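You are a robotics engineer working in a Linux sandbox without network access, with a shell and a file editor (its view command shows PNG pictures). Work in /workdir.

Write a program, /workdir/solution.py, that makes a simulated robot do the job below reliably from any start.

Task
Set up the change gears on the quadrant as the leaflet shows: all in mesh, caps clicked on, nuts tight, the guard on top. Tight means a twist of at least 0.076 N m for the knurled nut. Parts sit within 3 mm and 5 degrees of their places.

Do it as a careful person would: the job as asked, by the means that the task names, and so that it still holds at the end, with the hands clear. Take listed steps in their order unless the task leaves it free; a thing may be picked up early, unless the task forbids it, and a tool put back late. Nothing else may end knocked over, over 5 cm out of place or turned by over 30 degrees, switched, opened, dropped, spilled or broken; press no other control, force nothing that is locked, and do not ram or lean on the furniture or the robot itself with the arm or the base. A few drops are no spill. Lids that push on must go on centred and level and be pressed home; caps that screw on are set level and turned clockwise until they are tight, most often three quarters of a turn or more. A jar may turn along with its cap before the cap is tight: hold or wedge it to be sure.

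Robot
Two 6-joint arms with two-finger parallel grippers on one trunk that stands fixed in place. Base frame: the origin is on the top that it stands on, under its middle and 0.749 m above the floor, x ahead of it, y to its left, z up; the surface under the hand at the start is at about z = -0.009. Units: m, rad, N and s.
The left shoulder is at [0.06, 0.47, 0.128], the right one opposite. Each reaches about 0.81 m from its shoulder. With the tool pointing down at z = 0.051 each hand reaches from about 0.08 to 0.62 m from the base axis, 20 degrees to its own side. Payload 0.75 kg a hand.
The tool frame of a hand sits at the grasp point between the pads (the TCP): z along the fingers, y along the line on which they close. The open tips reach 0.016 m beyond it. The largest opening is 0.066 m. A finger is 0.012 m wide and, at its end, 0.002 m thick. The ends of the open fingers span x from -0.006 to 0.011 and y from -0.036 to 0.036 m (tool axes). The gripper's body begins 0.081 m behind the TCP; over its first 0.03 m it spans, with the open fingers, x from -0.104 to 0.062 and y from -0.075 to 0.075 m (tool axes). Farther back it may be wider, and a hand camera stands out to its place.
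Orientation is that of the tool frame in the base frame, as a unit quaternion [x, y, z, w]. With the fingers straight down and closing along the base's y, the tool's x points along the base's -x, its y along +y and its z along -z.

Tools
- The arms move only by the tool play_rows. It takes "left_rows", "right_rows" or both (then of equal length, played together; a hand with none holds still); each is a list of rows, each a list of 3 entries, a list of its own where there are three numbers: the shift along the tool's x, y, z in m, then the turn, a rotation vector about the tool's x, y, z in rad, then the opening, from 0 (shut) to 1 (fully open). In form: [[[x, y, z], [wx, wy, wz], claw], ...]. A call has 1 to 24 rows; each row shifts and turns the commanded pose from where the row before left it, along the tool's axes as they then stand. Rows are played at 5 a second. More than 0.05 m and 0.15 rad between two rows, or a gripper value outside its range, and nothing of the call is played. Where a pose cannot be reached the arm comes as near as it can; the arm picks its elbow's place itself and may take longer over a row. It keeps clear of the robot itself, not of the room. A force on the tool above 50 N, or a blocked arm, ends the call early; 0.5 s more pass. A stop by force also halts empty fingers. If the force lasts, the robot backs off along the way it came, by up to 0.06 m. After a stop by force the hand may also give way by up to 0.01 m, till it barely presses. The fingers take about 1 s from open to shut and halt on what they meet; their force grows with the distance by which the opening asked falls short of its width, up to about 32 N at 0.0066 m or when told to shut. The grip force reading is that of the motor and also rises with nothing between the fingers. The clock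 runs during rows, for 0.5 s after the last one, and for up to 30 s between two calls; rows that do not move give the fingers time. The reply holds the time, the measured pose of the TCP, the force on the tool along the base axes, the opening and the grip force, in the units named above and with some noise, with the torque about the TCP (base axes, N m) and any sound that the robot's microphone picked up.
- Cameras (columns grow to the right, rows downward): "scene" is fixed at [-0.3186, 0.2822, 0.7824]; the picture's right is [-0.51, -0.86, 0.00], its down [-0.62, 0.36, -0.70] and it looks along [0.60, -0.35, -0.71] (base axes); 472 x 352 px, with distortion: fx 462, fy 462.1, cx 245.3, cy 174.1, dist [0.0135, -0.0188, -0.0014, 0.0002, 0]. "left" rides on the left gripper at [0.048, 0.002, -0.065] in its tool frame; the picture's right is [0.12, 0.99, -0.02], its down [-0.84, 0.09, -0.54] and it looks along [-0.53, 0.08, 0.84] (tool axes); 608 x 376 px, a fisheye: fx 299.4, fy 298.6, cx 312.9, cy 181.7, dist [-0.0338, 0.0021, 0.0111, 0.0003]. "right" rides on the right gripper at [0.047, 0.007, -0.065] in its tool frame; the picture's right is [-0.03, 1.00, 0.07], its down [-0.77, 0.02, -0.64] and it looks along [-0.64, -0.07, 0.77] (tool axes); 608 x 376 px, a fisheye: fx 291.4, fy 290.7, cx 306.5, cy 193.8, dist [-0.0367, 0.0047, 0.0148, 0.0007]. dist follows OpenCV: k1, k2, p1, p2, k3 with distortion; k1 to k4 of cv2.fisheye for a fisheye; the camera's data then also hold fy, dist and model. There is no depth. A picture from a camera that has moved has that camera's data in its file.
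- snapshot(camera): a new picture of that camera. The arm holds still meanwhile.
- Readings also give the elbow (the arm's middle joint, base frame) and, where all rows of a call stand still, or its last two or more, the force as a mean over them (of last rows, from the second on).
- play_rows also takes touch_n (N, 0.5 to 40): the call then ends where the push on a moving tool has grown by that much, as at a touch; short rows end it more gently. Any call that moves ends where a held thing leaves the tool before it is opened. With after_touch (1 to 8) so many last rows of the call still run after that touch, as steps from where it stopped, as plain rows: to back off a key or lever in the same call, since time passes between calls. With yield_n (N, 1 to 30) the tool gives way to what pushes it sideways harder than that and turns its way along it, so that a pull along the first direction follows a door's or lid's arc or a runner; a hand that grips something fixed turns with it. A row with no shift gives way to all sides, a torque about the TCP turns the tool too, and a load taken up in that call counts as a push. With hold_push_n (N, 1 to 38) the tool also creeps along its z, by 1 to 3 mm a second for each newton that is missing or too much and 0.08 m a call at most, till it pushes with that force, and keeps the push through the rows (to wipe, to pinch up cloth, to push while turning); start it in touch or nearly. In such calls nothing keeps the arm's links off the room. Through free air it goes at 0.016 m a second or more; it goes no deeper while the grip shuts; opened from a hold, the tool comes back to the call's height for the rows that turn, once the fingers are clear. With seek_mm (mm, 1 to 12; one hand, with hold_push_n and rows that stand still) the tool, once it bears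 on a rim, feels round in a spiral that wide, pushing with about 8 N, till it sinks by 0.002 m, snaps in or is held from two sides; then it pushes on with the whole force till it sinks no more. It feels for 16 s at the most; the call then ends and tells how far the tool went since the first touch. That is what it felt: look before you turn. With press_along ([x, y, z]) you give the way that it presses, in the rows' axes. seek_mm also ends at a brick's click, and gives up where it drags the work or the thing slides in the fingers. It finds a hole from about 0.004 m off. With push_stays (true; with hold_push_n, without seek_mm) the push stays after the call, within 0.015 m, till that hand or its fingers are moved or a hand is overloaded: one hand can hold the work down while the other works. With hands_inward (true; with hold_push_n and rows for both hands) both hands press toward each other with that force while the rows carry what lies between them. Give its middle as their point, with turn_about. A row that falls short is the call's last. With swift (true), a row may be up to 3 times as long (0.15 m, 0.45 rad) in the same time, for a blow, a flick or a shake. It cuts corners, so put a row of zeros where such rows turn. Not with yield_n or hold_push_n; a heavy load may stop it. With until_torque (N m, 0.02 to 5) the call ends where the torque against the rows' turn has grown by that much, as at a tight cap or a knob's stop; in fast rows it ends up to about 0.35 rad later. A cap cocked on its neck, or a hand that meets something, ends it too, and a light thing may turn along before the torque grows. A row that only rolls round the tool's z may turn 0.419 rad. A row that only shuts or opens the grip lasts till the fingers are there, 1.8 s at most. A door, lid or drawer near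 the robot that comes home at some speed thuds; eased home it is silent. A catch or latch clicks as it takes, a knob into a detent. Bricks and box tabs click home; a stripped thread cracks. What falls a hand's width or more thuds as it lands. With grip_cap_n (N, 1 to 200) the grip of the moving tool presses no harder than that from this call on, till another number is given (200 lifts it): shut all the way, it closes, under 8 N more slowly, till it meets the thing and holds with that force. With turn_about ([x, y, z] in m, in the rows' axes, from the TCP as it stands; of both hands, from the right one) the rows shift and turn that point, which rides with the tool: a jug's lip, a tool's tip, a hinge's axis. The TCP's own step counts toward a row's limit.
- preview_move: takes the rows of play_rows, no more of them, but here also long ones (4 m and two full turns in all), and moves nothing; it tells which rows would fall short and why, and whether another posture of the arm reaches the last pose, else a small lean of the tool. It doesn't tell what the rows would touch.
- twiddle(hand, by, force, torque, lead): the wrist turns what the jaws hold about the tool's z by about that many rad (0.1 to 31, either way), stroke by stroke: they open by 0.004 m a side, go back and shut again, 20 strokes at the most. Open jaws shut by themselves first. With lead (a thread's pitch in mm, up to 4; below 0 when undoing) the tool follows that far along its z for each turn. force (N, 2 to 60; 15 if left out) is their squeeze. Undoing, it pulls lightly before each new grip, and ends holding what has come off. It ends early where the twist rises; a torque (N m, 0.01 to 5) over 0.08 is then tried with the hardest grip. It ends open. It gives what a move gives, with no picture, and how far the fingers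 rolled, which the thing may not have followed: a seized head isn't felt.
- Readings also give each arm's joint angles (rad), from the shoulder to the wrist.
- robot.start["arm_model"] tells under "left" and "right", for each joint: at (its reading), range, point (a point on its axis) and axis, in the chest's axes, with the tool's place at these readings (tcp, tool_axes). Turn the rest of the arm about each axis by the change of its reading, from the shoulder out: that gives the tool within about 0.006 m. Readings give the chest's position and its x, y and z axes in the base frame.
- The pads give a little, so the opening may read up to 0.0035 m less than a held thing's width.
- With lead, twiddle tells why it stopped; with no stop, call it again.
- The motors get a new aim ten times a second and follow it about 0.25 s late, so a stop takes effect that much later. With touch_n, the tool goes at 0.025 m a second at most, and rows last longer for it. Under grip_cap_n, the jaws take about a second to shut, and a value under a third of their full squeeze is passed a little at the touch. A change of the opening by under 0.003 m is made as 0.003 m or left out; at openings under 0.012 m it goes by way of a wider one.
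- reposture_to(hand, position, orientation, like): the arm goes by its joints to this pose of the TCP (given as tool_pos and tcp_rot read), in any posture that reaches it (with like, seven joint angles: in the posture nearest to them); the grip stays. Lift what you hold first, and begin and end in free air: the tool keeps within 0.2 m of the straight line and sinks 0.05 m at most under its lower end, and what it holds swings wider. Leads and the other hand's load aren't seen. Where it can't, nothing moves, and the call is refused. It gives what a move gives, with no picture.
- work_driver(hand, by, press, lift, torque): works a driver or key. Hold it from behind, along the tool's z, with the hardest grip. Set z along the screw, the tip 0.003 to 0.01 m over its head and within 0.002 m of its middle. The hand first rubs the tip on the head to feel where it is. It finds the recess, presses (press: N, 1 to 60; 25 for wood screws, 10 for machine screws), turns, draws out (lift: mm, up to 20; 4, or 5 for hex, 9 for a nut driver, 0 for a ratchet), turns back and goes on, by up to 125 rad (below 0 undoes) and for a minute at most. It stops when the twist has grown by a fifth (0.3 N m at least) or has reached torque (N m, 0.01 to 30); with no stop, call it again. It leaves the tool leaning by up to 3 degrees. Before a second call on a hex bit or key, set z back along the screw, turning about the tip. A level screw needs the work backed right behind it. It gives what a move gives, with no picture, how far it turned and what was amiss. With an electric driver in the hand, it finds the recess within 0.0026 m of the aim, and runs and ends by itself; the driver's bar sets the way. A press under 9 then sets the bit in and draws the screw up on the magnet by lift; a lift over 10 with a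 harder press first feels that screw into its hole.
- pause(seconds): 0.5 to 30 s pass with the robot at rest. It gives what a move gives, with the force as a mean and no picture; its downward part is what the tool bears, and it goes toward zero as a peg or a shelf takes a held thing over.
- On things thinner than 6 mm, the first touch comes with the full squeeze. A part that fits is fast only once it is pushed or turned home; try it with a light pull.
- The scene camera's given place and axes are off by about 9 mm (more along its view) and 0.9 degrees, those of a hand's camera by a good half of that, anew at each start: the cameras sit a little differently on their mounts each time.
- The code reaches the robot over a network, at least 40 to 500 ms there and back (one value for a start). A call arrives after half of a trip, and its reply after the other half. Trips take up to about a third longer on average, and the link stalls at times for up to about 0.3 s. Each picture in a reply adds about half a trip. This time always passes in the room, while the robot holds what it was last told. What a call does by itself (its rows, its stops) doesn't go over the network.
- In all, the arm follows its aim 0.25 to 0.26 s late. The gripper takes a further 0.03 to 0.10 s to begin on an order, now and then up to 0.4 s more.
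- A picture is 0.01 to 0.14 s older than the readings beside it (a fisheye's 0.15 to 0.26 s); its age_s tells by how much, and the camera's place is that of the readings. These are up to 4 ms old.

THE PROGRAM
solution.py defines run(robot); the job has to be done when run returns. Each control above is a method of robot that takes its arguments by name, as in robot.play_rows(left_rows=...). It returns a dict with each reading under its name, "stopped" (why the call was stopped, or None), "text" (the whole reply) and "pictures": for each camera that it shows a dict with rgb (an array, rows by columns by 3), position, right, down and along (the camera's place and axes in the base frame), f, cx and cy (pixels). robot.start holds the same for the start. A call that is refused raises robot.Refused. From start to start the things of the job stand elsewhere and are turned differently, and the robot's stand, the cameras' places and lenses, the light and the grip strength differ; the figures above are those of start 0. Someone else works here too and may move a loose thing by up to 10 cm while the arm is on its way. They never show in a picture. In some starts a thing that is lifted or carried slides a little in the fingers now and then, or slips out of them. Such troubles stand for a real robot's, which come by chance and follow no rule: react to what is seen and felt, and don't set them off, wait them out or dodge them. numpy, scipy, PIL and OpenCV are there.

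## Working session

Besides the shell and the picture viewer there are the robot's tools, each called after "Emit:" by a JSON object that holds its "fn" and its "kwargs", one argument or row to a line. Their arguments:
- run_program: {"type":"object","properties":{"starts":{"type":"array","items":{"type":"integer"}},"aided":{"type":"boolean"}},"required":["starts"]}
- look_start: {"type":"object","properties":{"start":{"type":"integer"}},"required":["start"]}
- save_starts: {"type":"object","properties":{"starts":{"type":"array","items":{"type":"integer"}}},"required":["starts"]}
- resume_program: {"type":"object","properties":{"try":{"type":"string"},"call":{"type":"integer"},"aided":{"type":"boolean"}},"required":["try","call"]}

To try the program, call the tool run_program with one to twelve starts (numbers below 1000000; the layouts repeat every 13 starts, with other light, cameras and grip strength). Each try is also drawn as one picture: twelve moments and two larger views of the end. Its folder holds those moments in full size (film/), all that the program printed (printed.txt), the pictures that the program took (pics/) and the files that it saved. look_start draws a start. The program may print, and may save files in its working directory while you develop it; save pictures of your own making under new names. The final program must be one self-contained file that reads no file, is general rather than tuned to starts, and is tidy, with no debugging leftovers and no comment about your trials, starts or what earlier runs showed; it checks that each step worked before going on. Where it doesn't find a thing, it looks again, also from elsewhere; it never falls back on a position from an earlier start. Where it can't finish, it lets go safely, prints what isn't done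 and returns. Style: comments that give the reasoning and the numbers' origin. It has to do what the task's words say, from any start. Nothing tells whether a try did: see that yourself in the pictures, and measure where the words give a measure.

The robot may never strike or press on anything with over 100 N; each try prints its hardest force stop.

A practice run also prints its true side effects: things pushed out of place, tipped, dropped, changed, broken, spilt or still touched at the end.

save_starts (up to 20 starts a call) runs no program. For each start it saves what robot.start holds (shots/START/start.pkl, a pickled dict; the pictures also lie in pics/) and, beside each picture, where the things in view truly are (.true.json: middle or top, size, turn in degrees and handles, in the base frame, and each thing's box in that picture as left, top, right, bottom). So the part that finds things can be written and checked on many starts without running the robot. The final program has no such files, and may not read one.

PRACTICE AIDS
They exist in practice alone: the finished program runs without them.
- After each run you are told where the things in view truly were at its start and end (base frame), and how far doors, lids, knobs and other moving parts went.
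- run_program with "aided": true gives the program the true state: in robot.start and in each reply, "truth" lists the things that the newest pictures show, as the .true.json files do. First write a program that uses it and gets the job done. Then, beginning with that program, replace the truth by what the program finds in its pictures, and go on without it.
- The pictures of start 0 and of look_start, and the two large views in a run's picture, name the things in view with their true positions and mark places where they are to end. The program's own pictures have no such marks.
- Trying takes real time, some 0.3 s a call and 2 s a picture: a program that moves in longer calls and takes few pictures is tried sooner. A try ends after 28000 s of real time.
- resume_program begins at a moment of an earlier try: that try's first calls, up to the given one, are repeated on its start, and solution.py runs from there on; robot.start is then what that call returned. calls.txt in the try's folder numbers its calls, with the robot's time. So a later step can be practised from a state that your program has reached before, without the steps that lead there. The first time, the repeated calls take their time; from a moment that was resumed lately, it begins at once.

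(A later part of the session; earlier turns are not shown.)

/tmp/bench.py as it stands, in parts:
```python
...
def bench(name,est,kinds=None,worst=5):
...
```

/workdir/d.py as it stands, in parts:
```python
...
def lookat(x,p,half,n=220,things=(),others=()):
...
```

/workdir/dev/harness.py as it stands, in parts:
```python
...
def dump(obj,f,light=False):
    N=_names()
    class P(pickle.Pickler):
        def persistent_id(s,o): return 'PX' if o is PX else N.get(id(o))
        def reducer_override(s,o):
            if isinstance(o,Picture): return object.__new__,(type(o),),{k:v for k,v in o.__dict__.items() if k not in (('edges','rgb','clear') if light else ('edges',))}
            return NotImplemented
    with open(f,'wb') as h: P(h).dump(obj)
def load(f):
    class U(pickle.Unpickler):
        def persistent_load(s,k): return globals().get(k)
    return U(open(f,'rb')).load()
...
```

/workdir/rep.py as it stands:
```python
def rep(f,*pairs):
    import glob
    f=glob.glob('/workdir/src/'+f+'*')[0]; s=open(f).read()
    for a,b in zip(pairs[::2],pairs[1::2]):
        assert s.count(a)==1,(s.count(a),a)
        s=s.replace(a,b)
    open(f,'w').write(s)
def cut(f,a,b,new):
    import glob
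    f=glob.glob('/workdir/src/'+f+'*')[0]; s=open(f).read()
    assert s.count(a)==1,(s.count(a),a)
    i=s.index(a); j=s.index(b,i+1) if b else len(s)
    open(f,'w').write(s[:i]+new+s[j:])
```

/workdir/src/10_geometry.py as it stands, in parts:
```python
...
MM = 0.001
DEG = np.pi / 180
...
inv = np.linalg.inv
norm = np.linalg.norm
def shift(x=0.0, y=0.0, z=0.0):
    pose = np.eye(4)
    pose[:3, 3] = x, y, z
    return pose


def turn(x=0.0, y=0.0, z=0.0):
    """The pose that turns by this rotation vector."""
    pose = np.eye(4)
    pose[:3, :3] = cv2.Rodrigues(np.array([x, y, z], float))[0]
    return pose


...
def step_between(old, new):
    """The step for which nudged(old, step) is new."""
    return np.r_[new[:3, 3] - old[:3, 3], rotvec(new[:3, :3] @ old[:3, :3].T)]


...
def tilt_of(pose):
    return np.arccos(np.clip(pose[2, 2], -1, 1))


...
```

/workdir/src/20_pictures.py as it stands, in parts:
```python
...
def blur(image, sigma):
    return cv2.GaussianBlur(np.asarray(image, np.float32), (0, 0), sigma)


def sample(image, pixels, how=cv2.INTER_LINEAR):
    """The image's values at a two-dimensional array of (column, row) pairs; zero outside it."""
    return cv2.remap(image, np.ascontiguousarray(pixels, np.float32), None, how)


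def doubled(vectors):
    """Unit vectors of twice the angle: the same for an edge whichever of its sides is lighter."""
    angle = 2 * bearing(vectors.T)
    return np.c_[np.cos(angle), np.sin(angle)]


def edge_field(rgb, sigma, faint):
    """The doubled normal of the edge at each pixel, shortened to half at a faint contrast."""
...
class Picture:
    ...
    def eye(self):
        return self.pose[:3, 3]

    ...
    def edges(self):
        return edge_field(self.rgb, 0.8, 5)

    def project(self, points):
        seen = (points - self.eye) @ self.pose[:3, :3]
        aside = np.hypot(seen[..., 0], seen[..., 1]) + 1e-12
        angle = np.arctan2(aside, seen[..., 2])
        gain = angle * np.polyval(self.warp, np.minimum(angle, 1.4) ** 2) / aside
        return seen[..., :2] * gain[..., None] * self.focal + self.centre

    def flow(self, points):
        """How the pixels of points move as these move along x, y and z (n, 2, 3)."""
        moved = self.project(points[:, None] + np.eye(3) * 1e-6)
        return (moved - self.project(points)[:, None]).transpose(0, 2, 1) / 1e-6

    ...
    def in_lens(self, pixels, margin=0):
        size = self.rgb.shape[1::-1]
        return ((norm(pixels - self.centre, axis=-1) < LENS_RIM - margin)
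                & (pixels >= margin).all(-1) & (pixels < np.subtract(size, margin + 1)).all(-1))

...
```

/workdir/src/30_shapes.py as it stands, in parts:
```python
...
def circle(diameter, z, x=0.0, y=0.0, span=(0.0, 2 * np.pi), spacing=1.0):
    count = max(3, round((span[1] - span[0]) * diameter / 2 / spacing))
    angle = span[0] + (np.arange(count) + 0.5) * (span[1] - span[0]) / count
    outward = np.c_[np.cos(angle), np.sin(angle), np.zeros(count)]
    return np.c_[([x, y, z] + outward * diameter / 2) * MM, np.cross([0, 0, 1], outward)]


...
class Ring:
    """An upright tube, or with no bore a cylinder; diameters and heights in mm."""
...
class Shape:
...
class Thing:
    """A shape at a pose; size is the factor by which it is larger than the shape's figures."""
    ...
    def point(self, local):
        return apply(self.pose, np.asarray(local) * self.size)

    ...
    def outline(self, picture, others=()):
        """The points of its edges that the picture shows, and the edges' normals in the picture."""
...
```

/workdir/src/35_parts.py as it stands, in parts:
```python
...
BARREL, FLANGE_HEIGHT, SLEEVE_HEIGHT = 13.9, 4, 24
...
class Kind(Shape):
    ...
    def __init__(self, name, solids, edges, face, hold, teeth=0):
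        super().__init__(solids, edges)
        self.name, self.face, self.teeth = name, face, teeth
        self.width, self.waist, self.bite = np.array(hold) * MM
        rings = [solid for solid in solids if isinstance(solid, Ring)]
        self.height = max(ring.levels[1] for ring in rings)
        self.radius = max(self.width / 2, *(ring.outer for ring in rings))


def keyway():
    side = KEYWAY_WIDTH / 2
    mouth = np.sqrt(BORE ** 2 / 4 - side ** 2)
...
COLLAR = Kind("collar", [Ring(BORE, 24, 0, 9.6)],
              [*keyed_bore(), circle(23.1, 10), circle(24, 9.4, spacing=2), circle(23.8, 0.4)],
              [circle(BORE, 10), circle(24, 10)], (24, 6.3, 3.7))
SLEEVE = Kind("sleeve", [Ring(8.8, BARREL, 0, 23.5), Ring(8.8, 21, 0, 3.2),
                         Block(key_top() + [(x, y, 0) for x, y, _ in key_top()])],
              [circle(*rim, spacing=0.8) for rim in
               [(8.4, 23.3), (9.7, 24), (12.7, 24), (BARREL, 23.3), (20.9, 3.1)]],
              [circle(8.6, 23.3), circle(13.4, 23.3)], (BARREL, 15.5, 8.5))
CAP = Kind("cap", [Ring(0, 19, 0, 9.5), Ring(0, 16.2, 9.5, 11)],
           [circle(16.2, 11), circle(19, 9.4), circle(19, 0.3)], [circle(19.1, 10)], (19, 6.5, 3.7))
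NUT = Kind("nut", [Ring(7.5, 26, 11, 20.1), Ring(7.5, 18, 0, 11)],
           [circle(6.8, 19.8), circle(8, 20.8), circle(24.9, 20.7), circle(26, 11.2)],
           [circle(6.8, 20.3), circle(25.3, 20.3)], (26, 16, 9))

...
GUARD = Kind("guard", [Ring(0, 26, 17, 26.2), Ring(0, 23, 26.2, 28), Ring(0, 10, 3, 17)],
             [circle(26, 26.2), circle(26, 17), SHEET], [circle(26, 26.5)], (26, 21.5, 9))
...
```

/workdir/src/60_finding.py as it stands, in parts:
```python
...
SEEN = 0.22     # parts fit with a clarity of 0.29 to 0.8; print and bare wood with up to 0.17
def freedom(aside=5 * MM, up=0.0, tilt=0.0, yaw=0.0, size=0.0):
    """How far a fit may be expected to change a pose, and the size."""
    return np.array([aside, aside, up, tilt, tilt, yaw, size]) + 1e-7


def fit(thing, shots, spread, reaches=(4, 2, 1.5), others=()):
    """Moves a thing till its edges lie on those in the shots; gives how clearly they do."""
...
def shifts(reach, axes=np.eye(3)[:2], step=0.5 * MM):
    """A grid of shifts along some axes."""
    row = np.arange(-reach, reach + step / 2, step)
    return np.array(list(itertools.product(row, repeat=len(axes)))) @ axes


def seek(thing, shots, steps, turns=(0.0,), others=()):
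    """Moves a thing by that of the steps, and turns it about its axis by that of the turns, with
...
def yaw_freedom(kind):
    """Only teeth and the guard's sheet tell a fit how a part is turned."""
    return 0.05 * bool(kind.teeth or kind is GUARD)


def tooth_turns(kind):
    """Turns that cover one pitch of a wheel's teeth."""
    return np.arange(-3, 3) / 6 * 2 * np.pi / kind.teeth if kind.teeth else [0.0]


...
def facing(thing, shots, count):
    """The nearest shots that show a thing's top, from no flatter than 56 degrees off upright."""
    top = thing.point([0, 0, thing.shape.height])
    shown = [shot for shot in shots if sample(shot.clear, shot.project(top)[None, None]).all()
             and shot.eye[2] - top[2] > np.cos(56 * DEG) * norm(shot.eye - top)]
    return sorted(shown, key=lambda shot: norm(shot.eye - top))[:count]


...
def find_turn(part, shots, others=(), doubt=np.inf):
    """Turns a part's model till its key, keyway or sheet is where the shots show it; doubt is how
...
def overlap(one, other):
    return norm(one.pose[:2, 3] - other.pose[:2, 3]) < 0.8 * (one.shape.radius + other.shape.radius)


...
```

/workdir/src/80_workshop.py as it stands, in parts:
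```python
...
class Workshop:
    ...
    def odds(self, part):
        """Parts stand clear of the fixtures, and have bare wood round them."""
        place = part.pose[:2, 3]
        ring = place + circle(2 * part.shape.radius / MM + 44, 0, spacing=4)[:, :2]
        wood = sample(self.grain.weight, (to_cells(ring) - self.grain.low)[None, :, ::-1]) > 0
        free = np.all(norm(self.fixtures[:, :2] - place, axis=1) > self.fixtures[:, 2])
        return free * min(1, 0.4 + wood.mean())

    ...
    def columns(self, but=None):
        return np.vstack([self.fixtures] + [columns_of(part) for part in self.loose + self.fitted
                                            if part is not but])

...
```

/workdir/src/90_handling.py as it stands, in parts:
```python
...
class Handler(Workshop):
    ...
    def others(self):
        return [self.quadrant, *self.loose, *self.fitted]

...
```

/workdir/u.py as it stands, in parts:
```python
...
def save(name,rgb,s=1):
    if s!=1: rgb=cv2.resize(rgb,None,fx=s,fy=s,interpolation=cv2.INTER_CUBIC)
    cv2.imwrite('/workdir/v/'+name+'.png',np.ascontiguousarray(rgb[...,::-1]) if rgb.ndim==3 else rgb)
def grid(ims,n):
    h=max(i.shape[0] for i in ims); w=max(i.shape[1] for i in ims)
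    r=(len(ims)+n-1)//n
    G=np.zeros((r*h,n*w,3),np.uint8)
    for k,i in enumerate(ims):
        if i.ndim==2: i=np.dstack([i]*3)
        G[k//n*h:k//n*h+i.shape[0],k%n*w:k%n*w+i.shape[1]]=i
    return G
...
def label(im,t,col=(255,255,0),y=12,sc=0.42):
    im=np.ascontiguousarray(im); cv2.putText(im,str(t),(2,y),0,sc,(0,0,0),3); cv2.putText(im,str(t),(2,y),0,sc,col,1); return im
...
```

```bash
cd /workdir && grep -n -B6 -A2 "out of reach" runs/029_start41/trace.txt | cut -c1-300 | head -30; cat > /tmp/a.py <<'E'
exec(open('d.py').read())
ims=[]
for f in sorted(glob.glob('runs/029*/drop*.pkl'))+sorted(glob.glob('runs/030*/drop*.pkl')):
    kind,place,shots,w=load(f)
    print(f,kind.name,[len(x.truth) for x in shots],[x.eye.round(2) for x in shots])
    ims.append(label(lookat(shots[0],np.r_[place,.02],.11,320),f[6:8]+f[-5]+kind.name))
save('a',grid(ims,5))
E
python /tmp/a.py
```

```text
3-573 turn inf 0.0
4-575 examine cap 0.76
5-577   settle 0 [ 0.21 -1.37  0.08 -0.   -0.   -0.  ]
6-580 examine cap 0.73
7-581 shut 18.43 17.2
8-583 held 0.54 0.54 [-0.34 -0.09 -1.26  0.04  0.61 -0.01]
9:591  ! play_rows left hand out of reach, approached as far as the arm can: row 1 (row 1: the arm is stretched; short by 0.005 m and 0.0 rad)
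10-597 PLAN nut right 0.0 lean 0.0 [ 0.33 -0.02] [0.23 0.   0.06]
11-602 examine nut 0.66
runs/029_start41/drop0.pkl nut [16, 16, 16, 16] [array([ 0.09, -0.01,  0.21]), array([0.37, 0.02, 0.21]), array([0.22, 0.15, 0.21]), array([ 0.25, -0.08,  0.21])]
runs/029_start41/drop1.pkl collar [16, 16, 16, 16] [array([ 0.11, -0.11,  0.21]), array([ 0.25, -0.25,  0.21]), array([ 0.39, -0.12,  0.21]), array([0.26, 0.02, 0.21])]
runs/029_start41/drop2.pkl cap [16, 16, 16, 16] [array([ 0.09, -0.07,  0.21]), array([ 0.22, -0.21,  0.21]), array([ 0.36, -0.08,  0.21]), array([0.23, 0.06, 0.21])]
runs/029_start41/drop3.pkl nut [16, 16, 16, 16] [array([ 0.11, -0.11,  0.21]), array([ 0.24, -0.26,  0.21]), array([ 0.38, -0.12,  0.21]), array([0.25, 0.02, 0.21])]
runs/029_start41/drop4.pkl collar [16, 16, 16, 16] [array([0.1 , 0.  , 0.21]), array([ 0.24, -0.14,  0.21]), array([ 0.32, -0.  ,  0.2 ]), array([0.24, 0.08, 0.21])]
runs/029_start41/drop5.pkl silver wheel [0, 0, 0, 0] [array([ 0.12, -0.03,  0.21]), array([ 0.25, -0.17,  0.21]), array([ 0.39, -0.04,  0.21]), array([0.26, 0.04, 0.21])]
runs/029_start41/drop6.pkl blue wheel [0, 0, 0, 0] [array([ 0.07, -0.07,  0.21]), array([ 0.21, -0.21,  0.21]), array([ 0.35, -0.08,  0.21]), array([0.21, 0.  , 0.21])]
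runs/029_start41/drop7.pkl guard [0, 0, 0, 0] [array([ 0.11, -0.05,  0.21]), array([ 0.24, -0.19,  0.21]), array([ 0.39, -0.06,  0.2 ]), array([0.25, 0.02, 0.2 ])]
runs/030_start40/drop0.pkl sleeve [16, 16, 16, 16] [array([ 0.11, -0.08,  0.2 ]), array([ 0.24, -0.21,  0.21]), array([ 0.37, -0.09,  0.21]), array([0.24, 0.04, 0.21])]
runs/030_start40/drop1.pkl sleeve [16, 16, 16, 16] [array([ 0.13, -0.12,  0.2 ]), array([ 0.26, -0.25,  0.21]), array([ 0.39, -0.12,  0.21]), array([0.26, 0.01, 0.2 ])]
runs/030_start40/drop2.pkl cap [16, 16, 16, 16] [array([ 0.16, -0.13,  0.2 ]), array([ 0.28, -0.26,  0.21]), array([ 0.42, -0.14,  0.2 ]), array([ 0.29, -0.01,  0.21])]
runs/030_start40/drop3.pkl nut [0, 0, 0, 0] [array([ 0.22, -0.11,  0.21]), array([ 0.34, -0.24,  0.2 ]), array([ 0.47, -0.12,  0.21]), array([0.35, 0.01, 0.2 ])]
runs/030_start40/drop4.pkl black wheel [0, 0, 0, 0] [array([ 0.08, -0.01,  0.2 ]), array([ 0.21, -0.14,  0.21]), array([ 0.34, -0.01,  0.21]), array([0.21, 0.06, 0.2 ])]
runs/030_start40/drop5.pkl gold wheel [0, 0, 0, 0] [array([ 0.12, -0.08,  0.21]), array([ 0.25, -0.21,  0.21]), array([ 0.38, -0.09,  0.21]), array([0.25, 0.04, 0.2 ])]
runs/030_start40/drop6.pkl green wheel [0, 0, 0, 0] [array([ 0.13, -0.13,  0.21]), array([ 0.25, -0.25,  0.2 ]), array([ 0.38, -0.13,  0.21]), array([ 0.25, -0.  ,  0.2 ])]
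```

View /workdir/v/a.png

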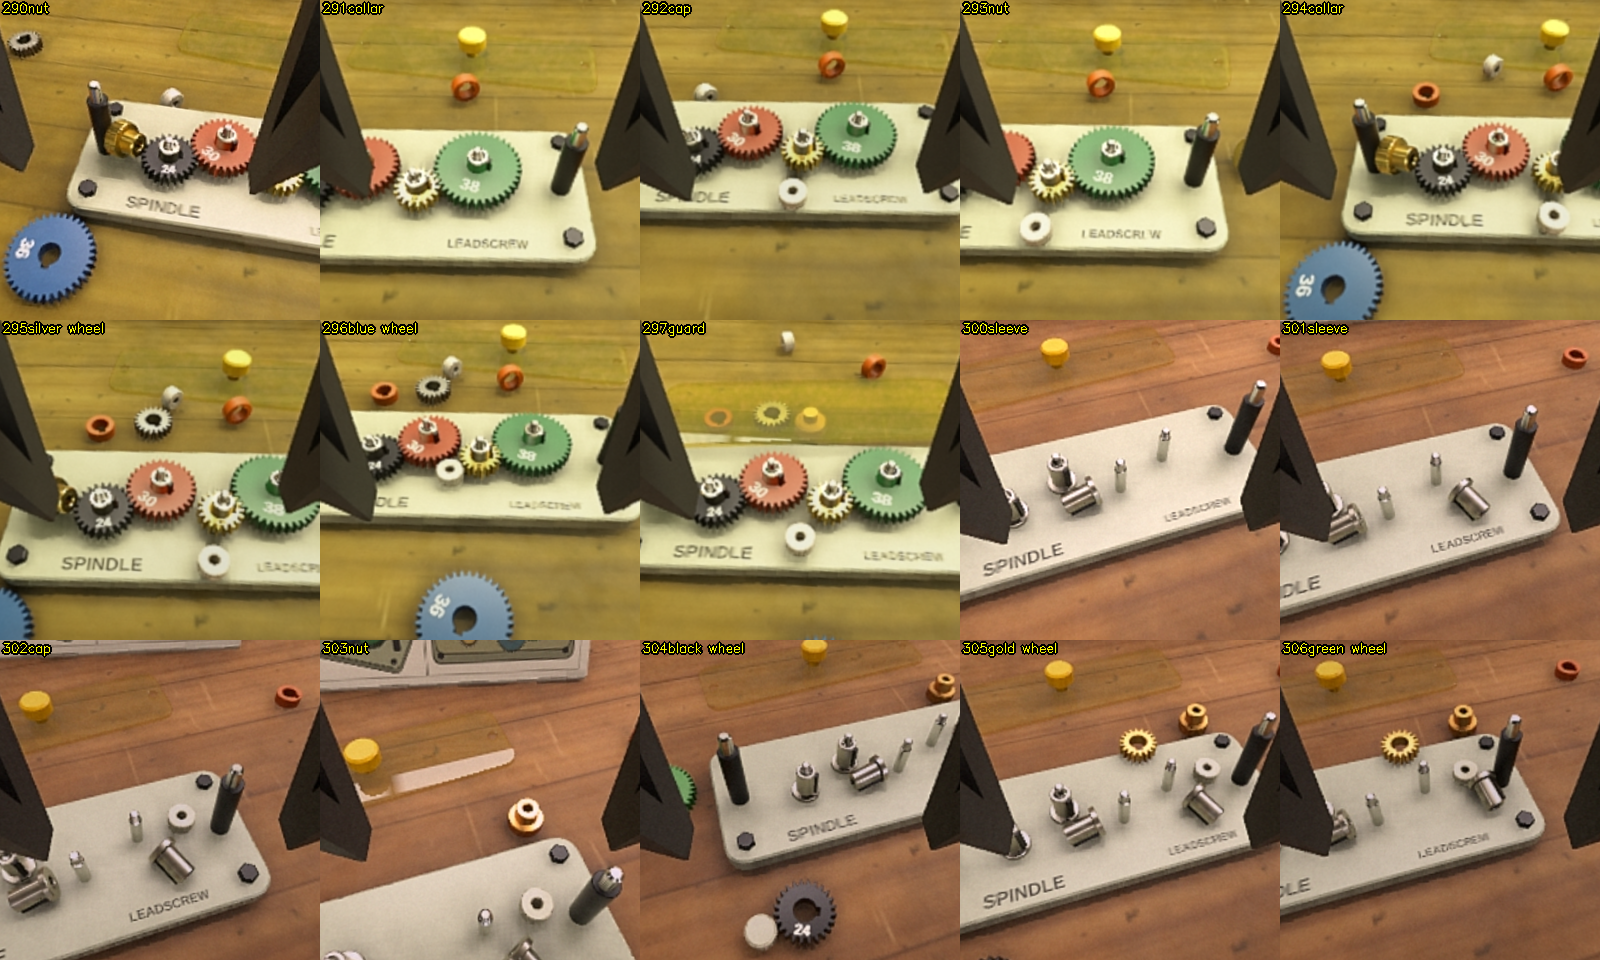

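```bash
cd /workdir && cat > dev/fall1.py <<'E'
def directions(step, steepest):
    out=[]
    for tilt in np.arange(0, steepest+1e-6, step):
        n=max(1,round(2*np.pi*np.sin(tilt)/step))
        out+=[turn(z=2*np.pi*k/n)@turn(y=tilt) for k in range(n)]
    return out
def rough(kind):
    rings=[copy.copy(s) for s in kind.solids if isinstance(s,Ring)]
    if kind is CAP: rings[0].inner=3.3*MM
    for r in rings: r.outlined=True
    return Shape(rings,[circle(2*r/MM,z/MM,spacing=kind.radius/MM/4) for ring in rings for r in (ring.inner,ring.outer) if r for z in ring.levels])
def coarse(kind,shots,size,columns,area,others,keep=40,dens=0.15):
    shape=rough(kind); step=np.clip(kind.radius/6,1.8*MM,3*MM); mid=shift(z=-kind.height/2*size)
    poses=directions(1.35*step/kind.radius if kind.teeth else 15*DEG, np.pi/2 if kind.teeth or kind is COLLAR else np.pi)
    fields=[];busy=[]
    for shot in shots:
        f=edge_field(shot.rgb,1.6 if kind.teeth else 0.8,3 if kind.teeth else 5)
        known=np.zeros(f.shape[:2],np.uint8)
        for t in others:
            px=np.round(shot.project(t.outline(shot,others)[0])).astype(int); known[px[:,1],px[:,0]]=1
        f=f*(1-0.7*cv2.dilate(known,np.ones((5,5))))[...,None]*shot.clear[...,None]
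        fields.append(blur(f,0.55*step/MM)); busy.append(blur(norm(f,axis=2),0.8*kind.radius/MM))
    found=[];N=0
    for x,y in itertools.product(*(np.arange(a,b,0.08) for a,b in area.T)):
        flat=np.mgrid[x:x+0.08:step,y:y+0.08:step].reshape(2,-1).T
        near=columns[norm(columns[:,:2]-[x+.04,y+.04],axis=1)-columns[:,2]<0.1]
        support=((norm(flat[:,None]-near[:,:2],axis=2)<near[:,2]+kind.radius)*near[:,3]).max(1,initial=0).clip(0,0.05)
        places=np.vstack([np.c_[flat,np.full(len(flat),z)][z<support+min(kind.radius,14*MM)+step] for z in np.arange(5*MM,0.07,step)])
        centre=np.array([x+.04,y+.04,0.02])
        ids=sorted(range(len(shots)),key=lambda i:norm(shots[i].eye-centre))[:6]
        px=[shots[i].project(places) for i in ids]
        def at(im,p): p=np.round(p).astype(int).clip(0,[607,375]); return im[p[:,1],p[:,0]]
        W=np.array([at(shots[i].clear,p)*shots[i].in_lens(p,5) for i,p in zip(ids,px)],float)
        B=np.array([at(busy[i],p) for i,p in zip(ids,px)])
        ok=((B>dens)*W).sum(0)>np.maximum(1.5,0.7*W.sum(0))
        places,W=places[ok],W[:,ok]; N+=len(places)
        if not len(places): continue
        W/=W.sum(0)+0.7
        scores=np.zeros((len(poses),len(places)),np.float32)
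        for i,wt in zip(ids,W):
            shot=shots[i]; c=np.float32(shot.project(places)); flow=np.float32(shot.flow(places))
            for row,pose in zip(scores,poses):
                points,normals=Thing(shape,shift(*places[wt>0].mean(0) if wt.any() else centre)@pose@mid,size).outline(shot)
                if not len(points) or not wt.any(): continue
                lev=np.float32(points-places[wt>0].mean(0))
                pixels=c+(lev@flow.reshape(-1,3).T).reshape(len(lev),-1,2)
                row+=wt*np.einsum('knd,kd->n',sample(fields[i],pixels),np.float32(doubled(normals)))/(len(lev)+5)
        best=scores.max(0)
        found+=[(best[k],Thing(kind,shift(*places[k])@poses[scores[:,k].argmax()]@mid,size)) for k in np.argsort(-best)[:60]]
    out=[]
    for s,t in sorted(found,key=lambda p:-p[0]):
        if all(norm(step_between(t.pose,o.pose)[:3])>4*MM for _,o in out): out.append((s,t))
    return out[:keep],N,len(poses)
E
cat > /tmp/a.py <<'E'
exec(open('d.py').read()); exec(open('dev/fall1.py').read())
ims=[]; res=[]
for f in sorted(glob.glob('runs/029*/drop*.pkl'))+sorted(glob.glob('runs/030*/drop*.pkl')):
    kind,place,shots,w=load(f)
    if kind is GUARD: continue
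    t=time.time(); C,N,D=coarse(kind,shots,w.size,w.columns(),place+[[-.16],[.16]],w.others())
    print(f[5:],kind.name,N,D,'%.0fs'%(time.time()-t),[(round(float(s),2),*(t.point([0,0,kind.height/2])*1000).round().astype(int).tolist(),round(tilt_of(t.pose)/DEG)) for s,t in C[:3]],flush=True)
    res.append((f,C))
    for s,t in C[:2]:
        x=max(shots,key=lambda x:sample(x.clear,x.project(t.pose[:3,3])[None,None]).all()-norm(x.eye-t.pose[:3,3]))
        ims.append(label(lookat(x,t.pose[:3,3],.035,200,[Thing(rough(kind),t.pose)]),f[6:8]+f[-5]+kind.name+' %.2f'%s))
save('a',grid(ims,8)); dump(res,'/tmp/coarse.pkl')
E
timeout 560 python /tmp/a.py
```

```text
029_start41/drop0.pkl nut 96602 184 105s [(0.2, 237, 26, 33, 105), (0.18, 222, -115, 16, 60), (0.18, 222, -111, 18, 60)]
029_start41/drop1.pkl collar 140892 104 60s [(0.28, 336, -106, 9, 45), (0.28, 334, -106, 11, 90), (0.26, 334, -106, 13, 90)]
029_start41/drop2.pkl cap 143314 184 101s [(0.37, 197, -68, 19, 0), (0.34, 303, 4, 9, 90), (0.33, 195, -67, 18, 15)]
029_start41/drop3.pkl nut 94225 184 87s [(0.24, 337, -104, 7, 30), (0.23, 337, -107, 7, 30), (0.22, 339, -104, 7, 45)]
029_start41/drop4.pkl collar 117956 104 48s [(0.45, 324, 9, 5, 0), (0.42, 326, 7, 5, 30), (0.41, 324, 9, 9, 15)]
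029_start41/drop5.pkl silver wheel 93538 110 39s [(0.44, 328, -36, 5, 0), (0.4, 326, -36, 8, 13), (0.39, 331, -36, 5, 26)]
029_start41/drop6.pkl blue wheel 101690 330 117s [(0.55, 124, -63, 5, 0), (0.5, 127, -63, 8, 0), (0.49, 124, -66, 8, 8)]
```

```bash
cd /workdir && cat > /tmp/a.py <<'E'
exec(open('d.py').read()); exec(open('dev/fall1.py').read())
ims=[]
for f in ['029_start41/drop0','029_start41/drop3','029_start41/drop5','030_start40/drop1','030_start40/drop3','030_start40/drop6']:
    kind,place,shots,w=load('runs/'+f+'.pkl'); shot=shots[2]; others=w.others()
    F=edge_field(shot.rgb,.8,12)
    known=np.zeros(F.shape[:2],np.uint8)
    for t in others:
        px=np.round(shot.project(t.outline(shot,others)[0])).astype(int); known[px[:,1],px[:,0]]=1
    F=F*(1-cv2.dilate(known,np.ones((7,7))))[...,None]*shot.clear[...,None]
    b=blur(norm(F,axis=2),8)-norm(blur(F,8),axis=2)
    ims+=[shot.rgb[::1,::1],np.uint8(np.dstack([np.clip(b*600,0,255),norm(F,axis=2)*255,(b>.06)*120]))]
save('a',cv2.resize(grid(ims,4),None,fx=.7,fy=.7,interpolation=cv2.INTER_AREA))
E
python /tmp/a.py
```

```text
(no output)
```

View /workdir/v/a.png

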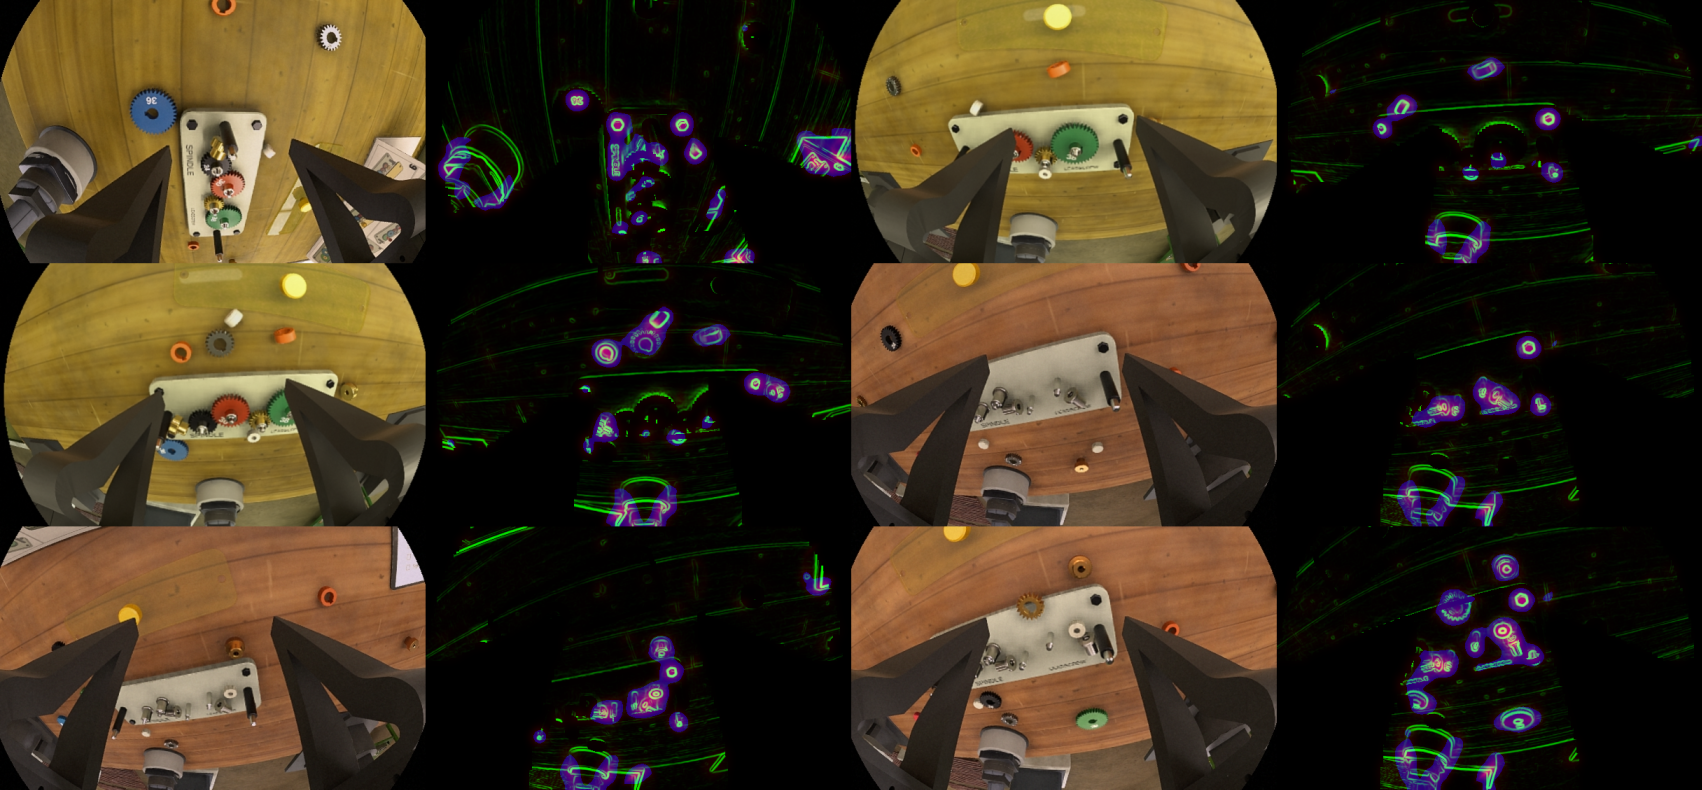

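```bash
cd /workdir && cat > dev/fall2.py <<'E'
def tilts(step, steepest):
    """Turns that tip an axis in all directions, a step apart."""
    return [turn(*tilt * np.array([np.cos(side), np.sin(side)]))
            for tilt in np.arange(0, steepest + step / 2, step)
            for side in np.linspace(0, 2 * np.pi, int(2 * np.pi * np.sin(tilt) / step) + 1, False)]
def rough(kind):
    rings=[copy.copy(s) for s in kind.solids if isinstance(s,Ring)]
    if kind is CAP: rings[0].inner=3.3*MM
    for r in rings: r.outlined=True
    return Shape(rings,[circle(2*r/MM,z/MM,spacing=kind.radius/MM/4) for ring in rings for r in (ring.inner,ring.outer) if r for z in ring.levels])
def unexplained(shot,things,sigma):
    free=shot.clear.copy()
    for thing in things:
        for pixel in shot.project(thing.outline(shot,things)[0]).round().astype(int):
            cv2.circle(free,pixel,2,0,-1)
    return edge_field(shot.rgb,sigma,6/sigma)*free[...,None]
def spots(kind,shots,fields,area,count):
    grid=np.mgrid[slice(*area[:,0],3*MM),slice(*area[:,1],3*MM),0.008:0.06:0.006].transpose(1,2,3,0)
    flat=grid.reshape(len(grid),-1,3)
    total=weights=0
    for shot,f in zip(shots,fields):
        s=0.8*kind.radius/MM
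        busy=blur(norm(f,axis=2),s)-norm(blur(f,s),axis=2)
        px=shot.project(flat); w=sample(shot.clear,px,cv2.INTER_NEAREST)*(norm(flat-shot.eye,axis=2)<0.4)*1.0
        total=total+w*np.sqrt(sample(busy,px).clip(0)); weights=weights+w
    sc=(total/(weights+0.7)).ravel(); flat=flat.reshape(-1,3)
    for _ in range(count):
        k=sc.argmax(); yield flat[k],sc[k]
        sc[norm(flat[:,:2]-flat[k,:2],axis=1)<kind.radius]=0
def find_fallen(kind,shots,size,area,others,odds):
    fields=[unexplained(shot,others,1.5 if kind.teeth else 0.8) for shot in shots]
    found=[]; mid=shift(z=kind.height/2*size); shape=rough(kind)
    levels=[]
    for scale in (1,0.35):
        soft=[copy.copy(shot) for shot in shots]
        for x,f in zip(soft,fields): x.edges=blur(f,0.1*scale*kind.radius/MM)
        levels.append((soft,shifts(scale*kind.radius*(2/3 if scale==1 else 1/2),np.eye(3),scale*kind.radius/6),tilts(15*DEG*scale,(np.pi/2 if kind.teeth or kind is COLLAR else np.pi) if scale==1 else 16*DEG)))
    for spot,b in spots(kind,shots,fields,area,30):
        if len(found)>=14 or not odds(Thing(kind,shift(*spot),size)): continue
        middle=shift(*spot)
        for soft,steps,turns in levels:
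            near=facing(Thing(kind,shift(*spot)@inv(mid@mid),size),soft,5)
            tries=[Thing(shape,middle@t@inv(mid),size) for t in turns]
            scores=[seek(t,near,steps) for t in tries]
            middle=tries[np.argmax(scores)].pose@mid
        part=Thing(kind,middle@inv(mid),size); near=facing(part,shots,5)
        if len(near)<2: continue
        seek(part,near,shifts(0),tooth_turns(kind),others)
        c=fit(part,near,freedom(3*MM,3*MM,0.2,0.2),(2,1.5),others)
        found.append((max(scores),c,b,len(near),part))
    return sorted(found,key=lambda f:-f[0])
E
cat > /tmp/a.py <<'E'
exec(open('d.py').read()); exec(open('dev/fall2.py').read())
ims=[]; res=[]
for f in sorted(glob.glob('runs/0%s*/drop*.pkl'%sys.argv[1])):
    kind,place,shots,w=load(f)
    if kind is GUARD: continue
    t=time.time(); C=find_fallen(kind,shots,w.size,place+[[-.16],[.16]],w.others(),lambda p:w.odds(p) or norm(p.pose[:2,3]-w.quadrant.pose[:2,3])<.15)
    print(f[5:8],f[-5],kind.name,'%.0fs'%(time.time()-t),*['| %.2f %.2f %.2f %d (%d %d %d) %d°'%(s,c,b,n,*(t.point([0,0,kind.height/2])*1000),tilt_of(t.pose)/DEG) for s,c,b,n,t in C[:4]],flush=True)
    for s,c,b,n,t in C[:2]:
        x=facing(t,shots,1)[0]
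        ims.append(label(lookat(x,t.pose[:3,3],.035,200,[t]),f[6:8]+f[-5]+kind.name+' %.2f'%s))
save('a'+sys.argv[1],grid(ims,8))
E
(timeout 560 python /tmp/a.py 29 > /tmp/o29 2>&1 & timeout 560 python /tmp/a.py 30 > /tmp/o30 2>&1; wait); cat /tmp/o29 /tmp/o30; python -c "
import cv2,numpy as np
cv2.imwrite('v/a.png',np.vstack([cv2.imread('v/a29.png'),cv2.imread('v/a30.png')]))"
```

```text
029 0 nut 27s | 0.31 0.42 0.49 4 (235 25 32) 100° | 0.31 0.41 0.43 4 (236 25 32) 99° | 0.31 0.40 0.43 4 (235 25 32) 97° | 0.28 0.27 0.40 3 (223 -112 14) 57°
029 1 collar 12s | 0.40 0.58 0.41 3 (334 -106 11) 90° | 0.37 0.29 0.43 3 (300 6 8) 100° | 0.30 0.17 0.44 2 (209 51 7) 22° | 0.28 0.19 0.40 3 (198 13 5) 74°
029 2 cap 23s | 0.50 0.41 0.46 4 (302 3 9) 91° | 0.50 0.41 0.49 4 (302 3 9) 91° | 0.47 0.52 0.51 4 (196 -68 19) 5° | 0.46 0.51 0.46 4 (196 -67 20) 5°
029 3 nut 26s | 0.33 0.15 0.41 3 (305 6 10) 81° | 0.29 0.19 0.47 4 (194 -68 14) 167° | 0.28 0.18 0.41 4 (194 -68 15) 170° | 0.28 0.13 0.40 4 (195 -71 15) 154°
029 4 collar 11s | 0.63 0.69 0.51 4 (323 9 4) 0° | 0.63 0.69 0.46 4 (323 9 4) 0° | 0.44 0.55 0.47 3 (334 -106 11) 89° | 0.34 0.21 0.50 3 (193 -68 18) 22°
029 5 silver wheel 10s | 0.56 0.42 0.53 4 (329 -36 3) 9° | 0.55 0.54 0.56 4 (328 -35 4) 9° | 0.54 0.46 0.48 4 (328 -35 4) 2° | 0.47 0.38 0.50 4 (328 -32 3) 14°
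029 6 blue wheel 9s | 0.69 0.54 0.42 3 (123 -64 5) 4° | 0.69 0.63 0.46 3 (123 -64 5) 2° | 0.65 0.39 0.38 3 (126 -64 7) 4° | 0.24 0.29 0.43 3 (334 -24 -3) 19°
030 0 sleeve 34s | 0.31 0.29 0.42 4 (226 -59 20) 97° | 0.31 0.30 0.55 4 (226 -59 20) 97° | 0.31 0.38 0.46 4 (181 29 7) 26° | 0.29 0.37 0.47 4 (308 -171 7) 31°
030 1 sleeve 35s | 0.39 0.33 0.55 4 (242 -140 21) 99° | 0.38 0.30 0.45 4 (242 -139 22) 98° | 0.33 0.34 0.52 4 (242 -140 21) 99° | 0.29 0.35 0.48 4 (310 -163 7) 25°
030 2 cap 24s | 0.50 0.56 0.48 4 (273 -147 18) 176° | 0.47 0.52 0.56 4 (274 -147 19) 0° | 0.33 0.30 0.51 4 (307 -166 8) 28° | 0.30 0.23 0.52 4 (239 -140 21) 120°
030 3 nut 18s | 0.40 0.46 0.53 4 (339 -150 10) 179° | 0.39 0.41 0.43 4 (339 -150 0) 1° | 0.36 0.27 0.44 4 (339 -151 2) 3° | 0.34 0.34 0.40 4 (338 -148 0) 10°
030 4 black wheel 8s | 0.37 0.28 0.45 2 (238 -141 20) 29° | 0.34 0.27 0.46 2 (336 -152 5) 19° | 0.34 0.25 0.50 2 (340 -151 18) 25° | 0.33 0.38 0.48 3 (236 -139 18) 43°
030 5 gold wheel 10s | 0.53 0.46 0.56 4 (300 -99 18) 20° | 0.53 0.47 0.51 4 (300 -99 18) 20° | 0.40 0.37 0.52 4 (340 -150 7) 30° | 0.40 0.33 0.61 4 (339 -150 12) 2°
030 6 green wheel 10s | 0.31 0.25 0.39 4 (137 -1 8) 24° | 0.24 0.22 0.51 4 (270 -164 22) 10° | 0.23 0.22 0.50 4 (266 -164 3) 24° | 0.21 0.23 0.43 4 (271 -163 22) 15°
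```

View /workdir/v/a.png

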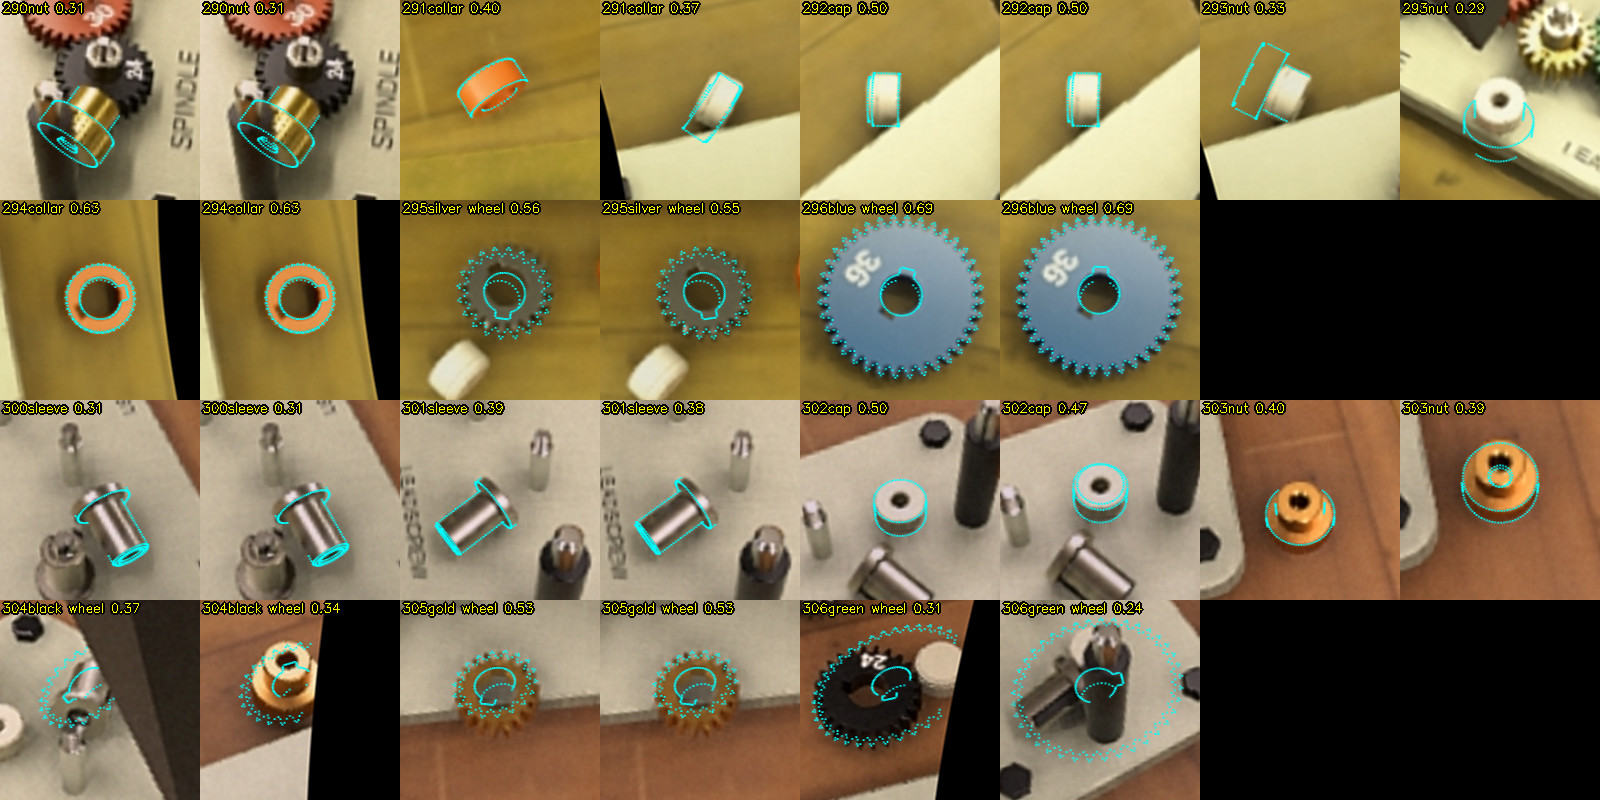

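```bash
cd /workdir && cp -r src /tmp/src_before_fallen && cat > src/62_fallen.py <<'E'


# ------------------------------------------------------------------------------------------------
# Finding a part that has fallen: it may lie any way up, on the bench or on the quadrant
# ------------------------------------------------------------------------------------------------

def stands(part):
    """Whether a part stands upright on the bench."""
    return tilt_of(part.pose) < 10 * DEG and part.pose[2, 3] < 2.5 * MM


def middle_of(part):
    return part.point([0, 0, part.shape.height / 2])


def tilts(step, steepest):
    """Turns that tip an axis in all directions, a step apart."""
    return [turn(tilt * np.cos(side), tilt * np.sin(side))
            for tilt in np.arange(0, steepest + step / 2, step)
            for side in np.linspace(0, 2 * np.pi, int(2 * np.pi * np.sin(tilt) / step) + 1, False)]


def with_edges(shot, edges):
    other = copy.copy(shot)
    other.edges = edges
    return other


def unexplained(shot, things):
    """The shot without the edges of known things."""
    free = shot.clear.copy()
    for thing in things:
        for pixel in shot.project(thing.outline(shot, things)[0]).round().astype(int):
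            cv2.circle(free, pixel, 2, 0, -1)
    return with_edges(shot, edge_field(shot.rgb, 1.1, 5) * free[..., None])


def busy_spots(shots, radius, area):
    """The points of an area round which the shots show edges of all directions, best first."""
    step = 4 * MM
    grid = np.mgrid[slice(*area[:, 0], step), slice(*area[:, 1], step), 0.008:0.09:2 * step]
    points = np.moveaxis(grid, 0, -1).reshape(grid.shape[1], -1, 3)
    total, count = 0.0, 0.7
    for shot in shots:
        # At this distance a pixel is about a millimetre.
        busy = (blur(norm(shot.edges, axis=2), 0.8 * radius / MM)
                - norm(blur(shot.edges, 0.8 * radius / MM), axis=2))
        pixels = shot.project(points)
        shown = sample(shot.clear, pixels) * (norm(points - shot.eye, axis=2) < 0.36)
        total, count = total + shown * np.sqrt(sample(busy, pixels).clip(0)), count + shown
    points, scores = points[total > 0.2 * count], (total / count)[total > 0.2 * count]
    while scores.any():
        spot = points[scores.argmax()]
        scores[norm(points[:, :2] - spot[:2], axis=1) < 1.3 * radius] = 0
        yield spot


def fit_fallen(kind, size, spot, shots, others):
    """Fits a part near a spot: its rough shape, tipped in all directions, to blurred edges, and
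    the best of that more finely. Gives how clearly it shows, and the part."""
    shots = facing(Thing(kind, shift(*spot) @ shift(z=-kind.height)), shots, 5)
    half, fits = shift(z=kind.height * size / 2), [(0.0, None)]
    # The faces of a wheel or collar are alike, and a guard on its back has no knob to hold.
    faces = (0, np.pi) if kind in (SLEEVE, CAP, NUT) else (0,)
    for flip in faces * (len(shots) > 1):
        middle = shift(*spot) @ turn(x=flip)
        for fine, steepest in ((1.0, 90 * DEG), (0.35, 16 * DEG)):
            step = fine * kind.radius / 6
            soft = [with_edges(shot, blur(shot.edges, 0.5 * step * shot.focal[0] / norm(shot.eye - spot)))
                    for shot in shots]
            tries = [Thing(kind.rough, middle @ tilt @ inv(half), size)
                     for tilt in tilts(15 * DEG * fine, steepest)]
            scores = [seek(one, soft, shifts(4 * step, np.eye(3), step)) for one in tries]
            middle = tries[np.argmax(scores)].pose @ half
        part = Thing(kind, middle @ inv(half), size)
        seek(part, shots, shifts(MM, np.eye(3)), tooth_turns(kind), others)
        find_turn(part, shots, others)
        clarity = fit(part, shots, freedom(3 * MM, 3 * MM, 0.2, yaw_freedom(kind)), others=others)
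        if lowest(part) > -3 * MM:
            fits.append(((clarity + max(scores)) / 2, part))
            part.marks = clarity, max(scores) #DEV
    return max(fits, key=lambda pair: pair[0])


def lowest(part):
    return part.point(part.shape.rough.edges[:, :3])[:, 2].min()


def find_fallen(kind, size, shots, others, odds, area):
    """The three likeliest places of a part in an area."""
    shots = [unexplained(shot, others) for shot in shots]
    spots = (spot for spot in busy_spots(shots, kind.radius, area) if odds(Thing(kind, shift(*spot))))
    fits = [fit_fallen(kind, size, spot, shots, others) for spot in itertools.islice(spots, 16)]
    parts = []
    for clarity, part in sorted(fits, key=lambda pair: -pair[0]):
        if clarity > SEEN and not any(overlap(part, other) for other in parts):
            parts.append(part)
    return parts[:3]
E
cat > /tmp/e.py <<'E'
from rep import *
rep('35','''        self.radius = max(self.width / 2, *(ring.outer for ring in rings))
''','''        self.radius = max(self.width / 2, *(ring.outer for ring in rings))
        self.rough = Shape(rings, [circle(2 * radius / MM, z / MM, spacing=self.radius / MM / 4)
                                   for ring in rings for z in ring.levels
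                                   for radius in (ring.inner, ring.outer) if radius])
''','(BARREL, 23.3), (20.9, 3.1)]],','(BARREL, 23.3), (20.9, 3.1), (20.3, 0), (9, 0)]],',
'''[Ring(0, 19, 0, 9.5), Ring(0, 16.2, 9.5, 11)],
           [circle(16.2, 11), circle(19, 9.4), circle(19, 0.3)], [circle(19.1, 10)], (19, 6.5, 3.7))''',
'''[Ring(6.4, 19, 0, 9.5), Ring(0, 16.2, 9.5, 11)],
           [circle(16.2, 11), circle(19, 9.4), circle(19, 0.3), circle(6.4, 0, spacing=0.4)],
           [circle(19.1, 10)], (19, 6.5, 3.7))''',
'''           [circle(6.8, 19.8), circle(8, 20.8), circle(24.9, 20.7), circle(26, 11.2)],
''','''           [circle(*rim) for rim in
            [(6.8, 19.8), (8, 20.8), (24.9, 20.7), (26, 11.2), (17.3, 0), (8, 0)]],
''')
E
PYTHONPATH=. python /tmp/e.py
cat > /tmp/a.py <<'E'
exec(open('d.py').read())
ims=[]; res=[]
for f in sorted(glob.glob('runs/0%s*/drop*.pkl'%sys.argv[1])):
    kind,place,shots,w=load(f)
    if kind is GUARD: continue
    t=time.time(); C=find_fallen(kind,w.size,shots,w.others(),lambda p:w.odds(p) or norm(p.pose[:2,3]-w.quadrant.pose[:2,3])<.15,place+[[-.16],[.16]])
    print(f[5:8],f[-5],kind.name,'%.0fs'%(time.time()-t),*['| %.2f %.2f (%d %d %d) %d°'%(*t.marks,*(middle_of(t)*1000),tilt_of(t.pose)/DEG) for t in C[:4]],flush=True)
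E
(timeout 560 python /tmp/a.py 29 > /tmp/o29 2>&1 & timeout 560 python /tmp/a.py 30 > /tmp/o30 2>&1; wait); cat /tmp/o29 /tmp/o30
```

```text
029 0 nut 37s | 0.36 0.34 (235 25 32) 98° | 0.24 0.32 (222 -115 13) 56°
029 1 collar 12s | 0.50 0.45 (334 -106 11) 90° | 0.34 0.30 (202 -8 18) 71° | 0.21 0.37 (208 50 6) 24°
029 2 cap 27s | 0.62 0.50 (196 -68 18) 177° | 0.46 0.50 (302 3 9) 89° | 0.35 0.49 (333 -108 13) 80°
029 3 nut 30s | 0.31 0.33 (193 -68 14) 166° | 0.27 0.35 (305 6 9) 81° | 0.30 0.25 (222 2 13) 141°
029 4 collar 19s | 0.71 0.66 (323 9 4) 1° | 0.50 0.50 (334 -106 11) 89° | 0.20 0.39 (193 -68 17) 21°
029 5 silver wheel 15s | 0.74 0.49 (328 -35 4) 1° | 0.57 0.29 (200 0 13) 70° | 0.34 0.25 (227 33 22) 64°
029 6 blue wheel 12s | 0.75 0.54 (123 -64 4) 0° | 0.35 0.17 (214 -59 33) 91° | 0.31 0.21 (358 -87 22) 53°
030 0 sleeve 49s | 0.36 0.34 (227 -59 21) 99°
030 1 sleeve 58s | 0.37 0.40 (242 -140 21) 99° | 0.33 0.31 (227 -59 22) 100° | 0.24 0.25 (227 -57 15) 72°
030 2 cap 33s | 0.65 0.51 (274 -147 18) 177° | 0.25 0.42 (305 -166 10) 4° | 0.29 0.35 (235 -186 8) 15°
030 3 nut 27s | 0.44 0.44 (339 -150 10) 176° | 0.33 0.34 (271 -147 14) 161° | 0.28 0.30 (222 -59 12) 78°
030 4 black wheel 28s | 0.31 0.28 (339 -150 16) 14° | 0.31 0.23 (224 -59 24) 67° | 0.43 0.11 (211 44 47) 92°
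030 5 gold wheel 17s | 0.81 0.48 (301 -98 18) 0° | 0.38 0.38 (339 -151 5) 8° | 0.42 0.33 (241 -138 22) 94°
030 6 green wheel 13s
```

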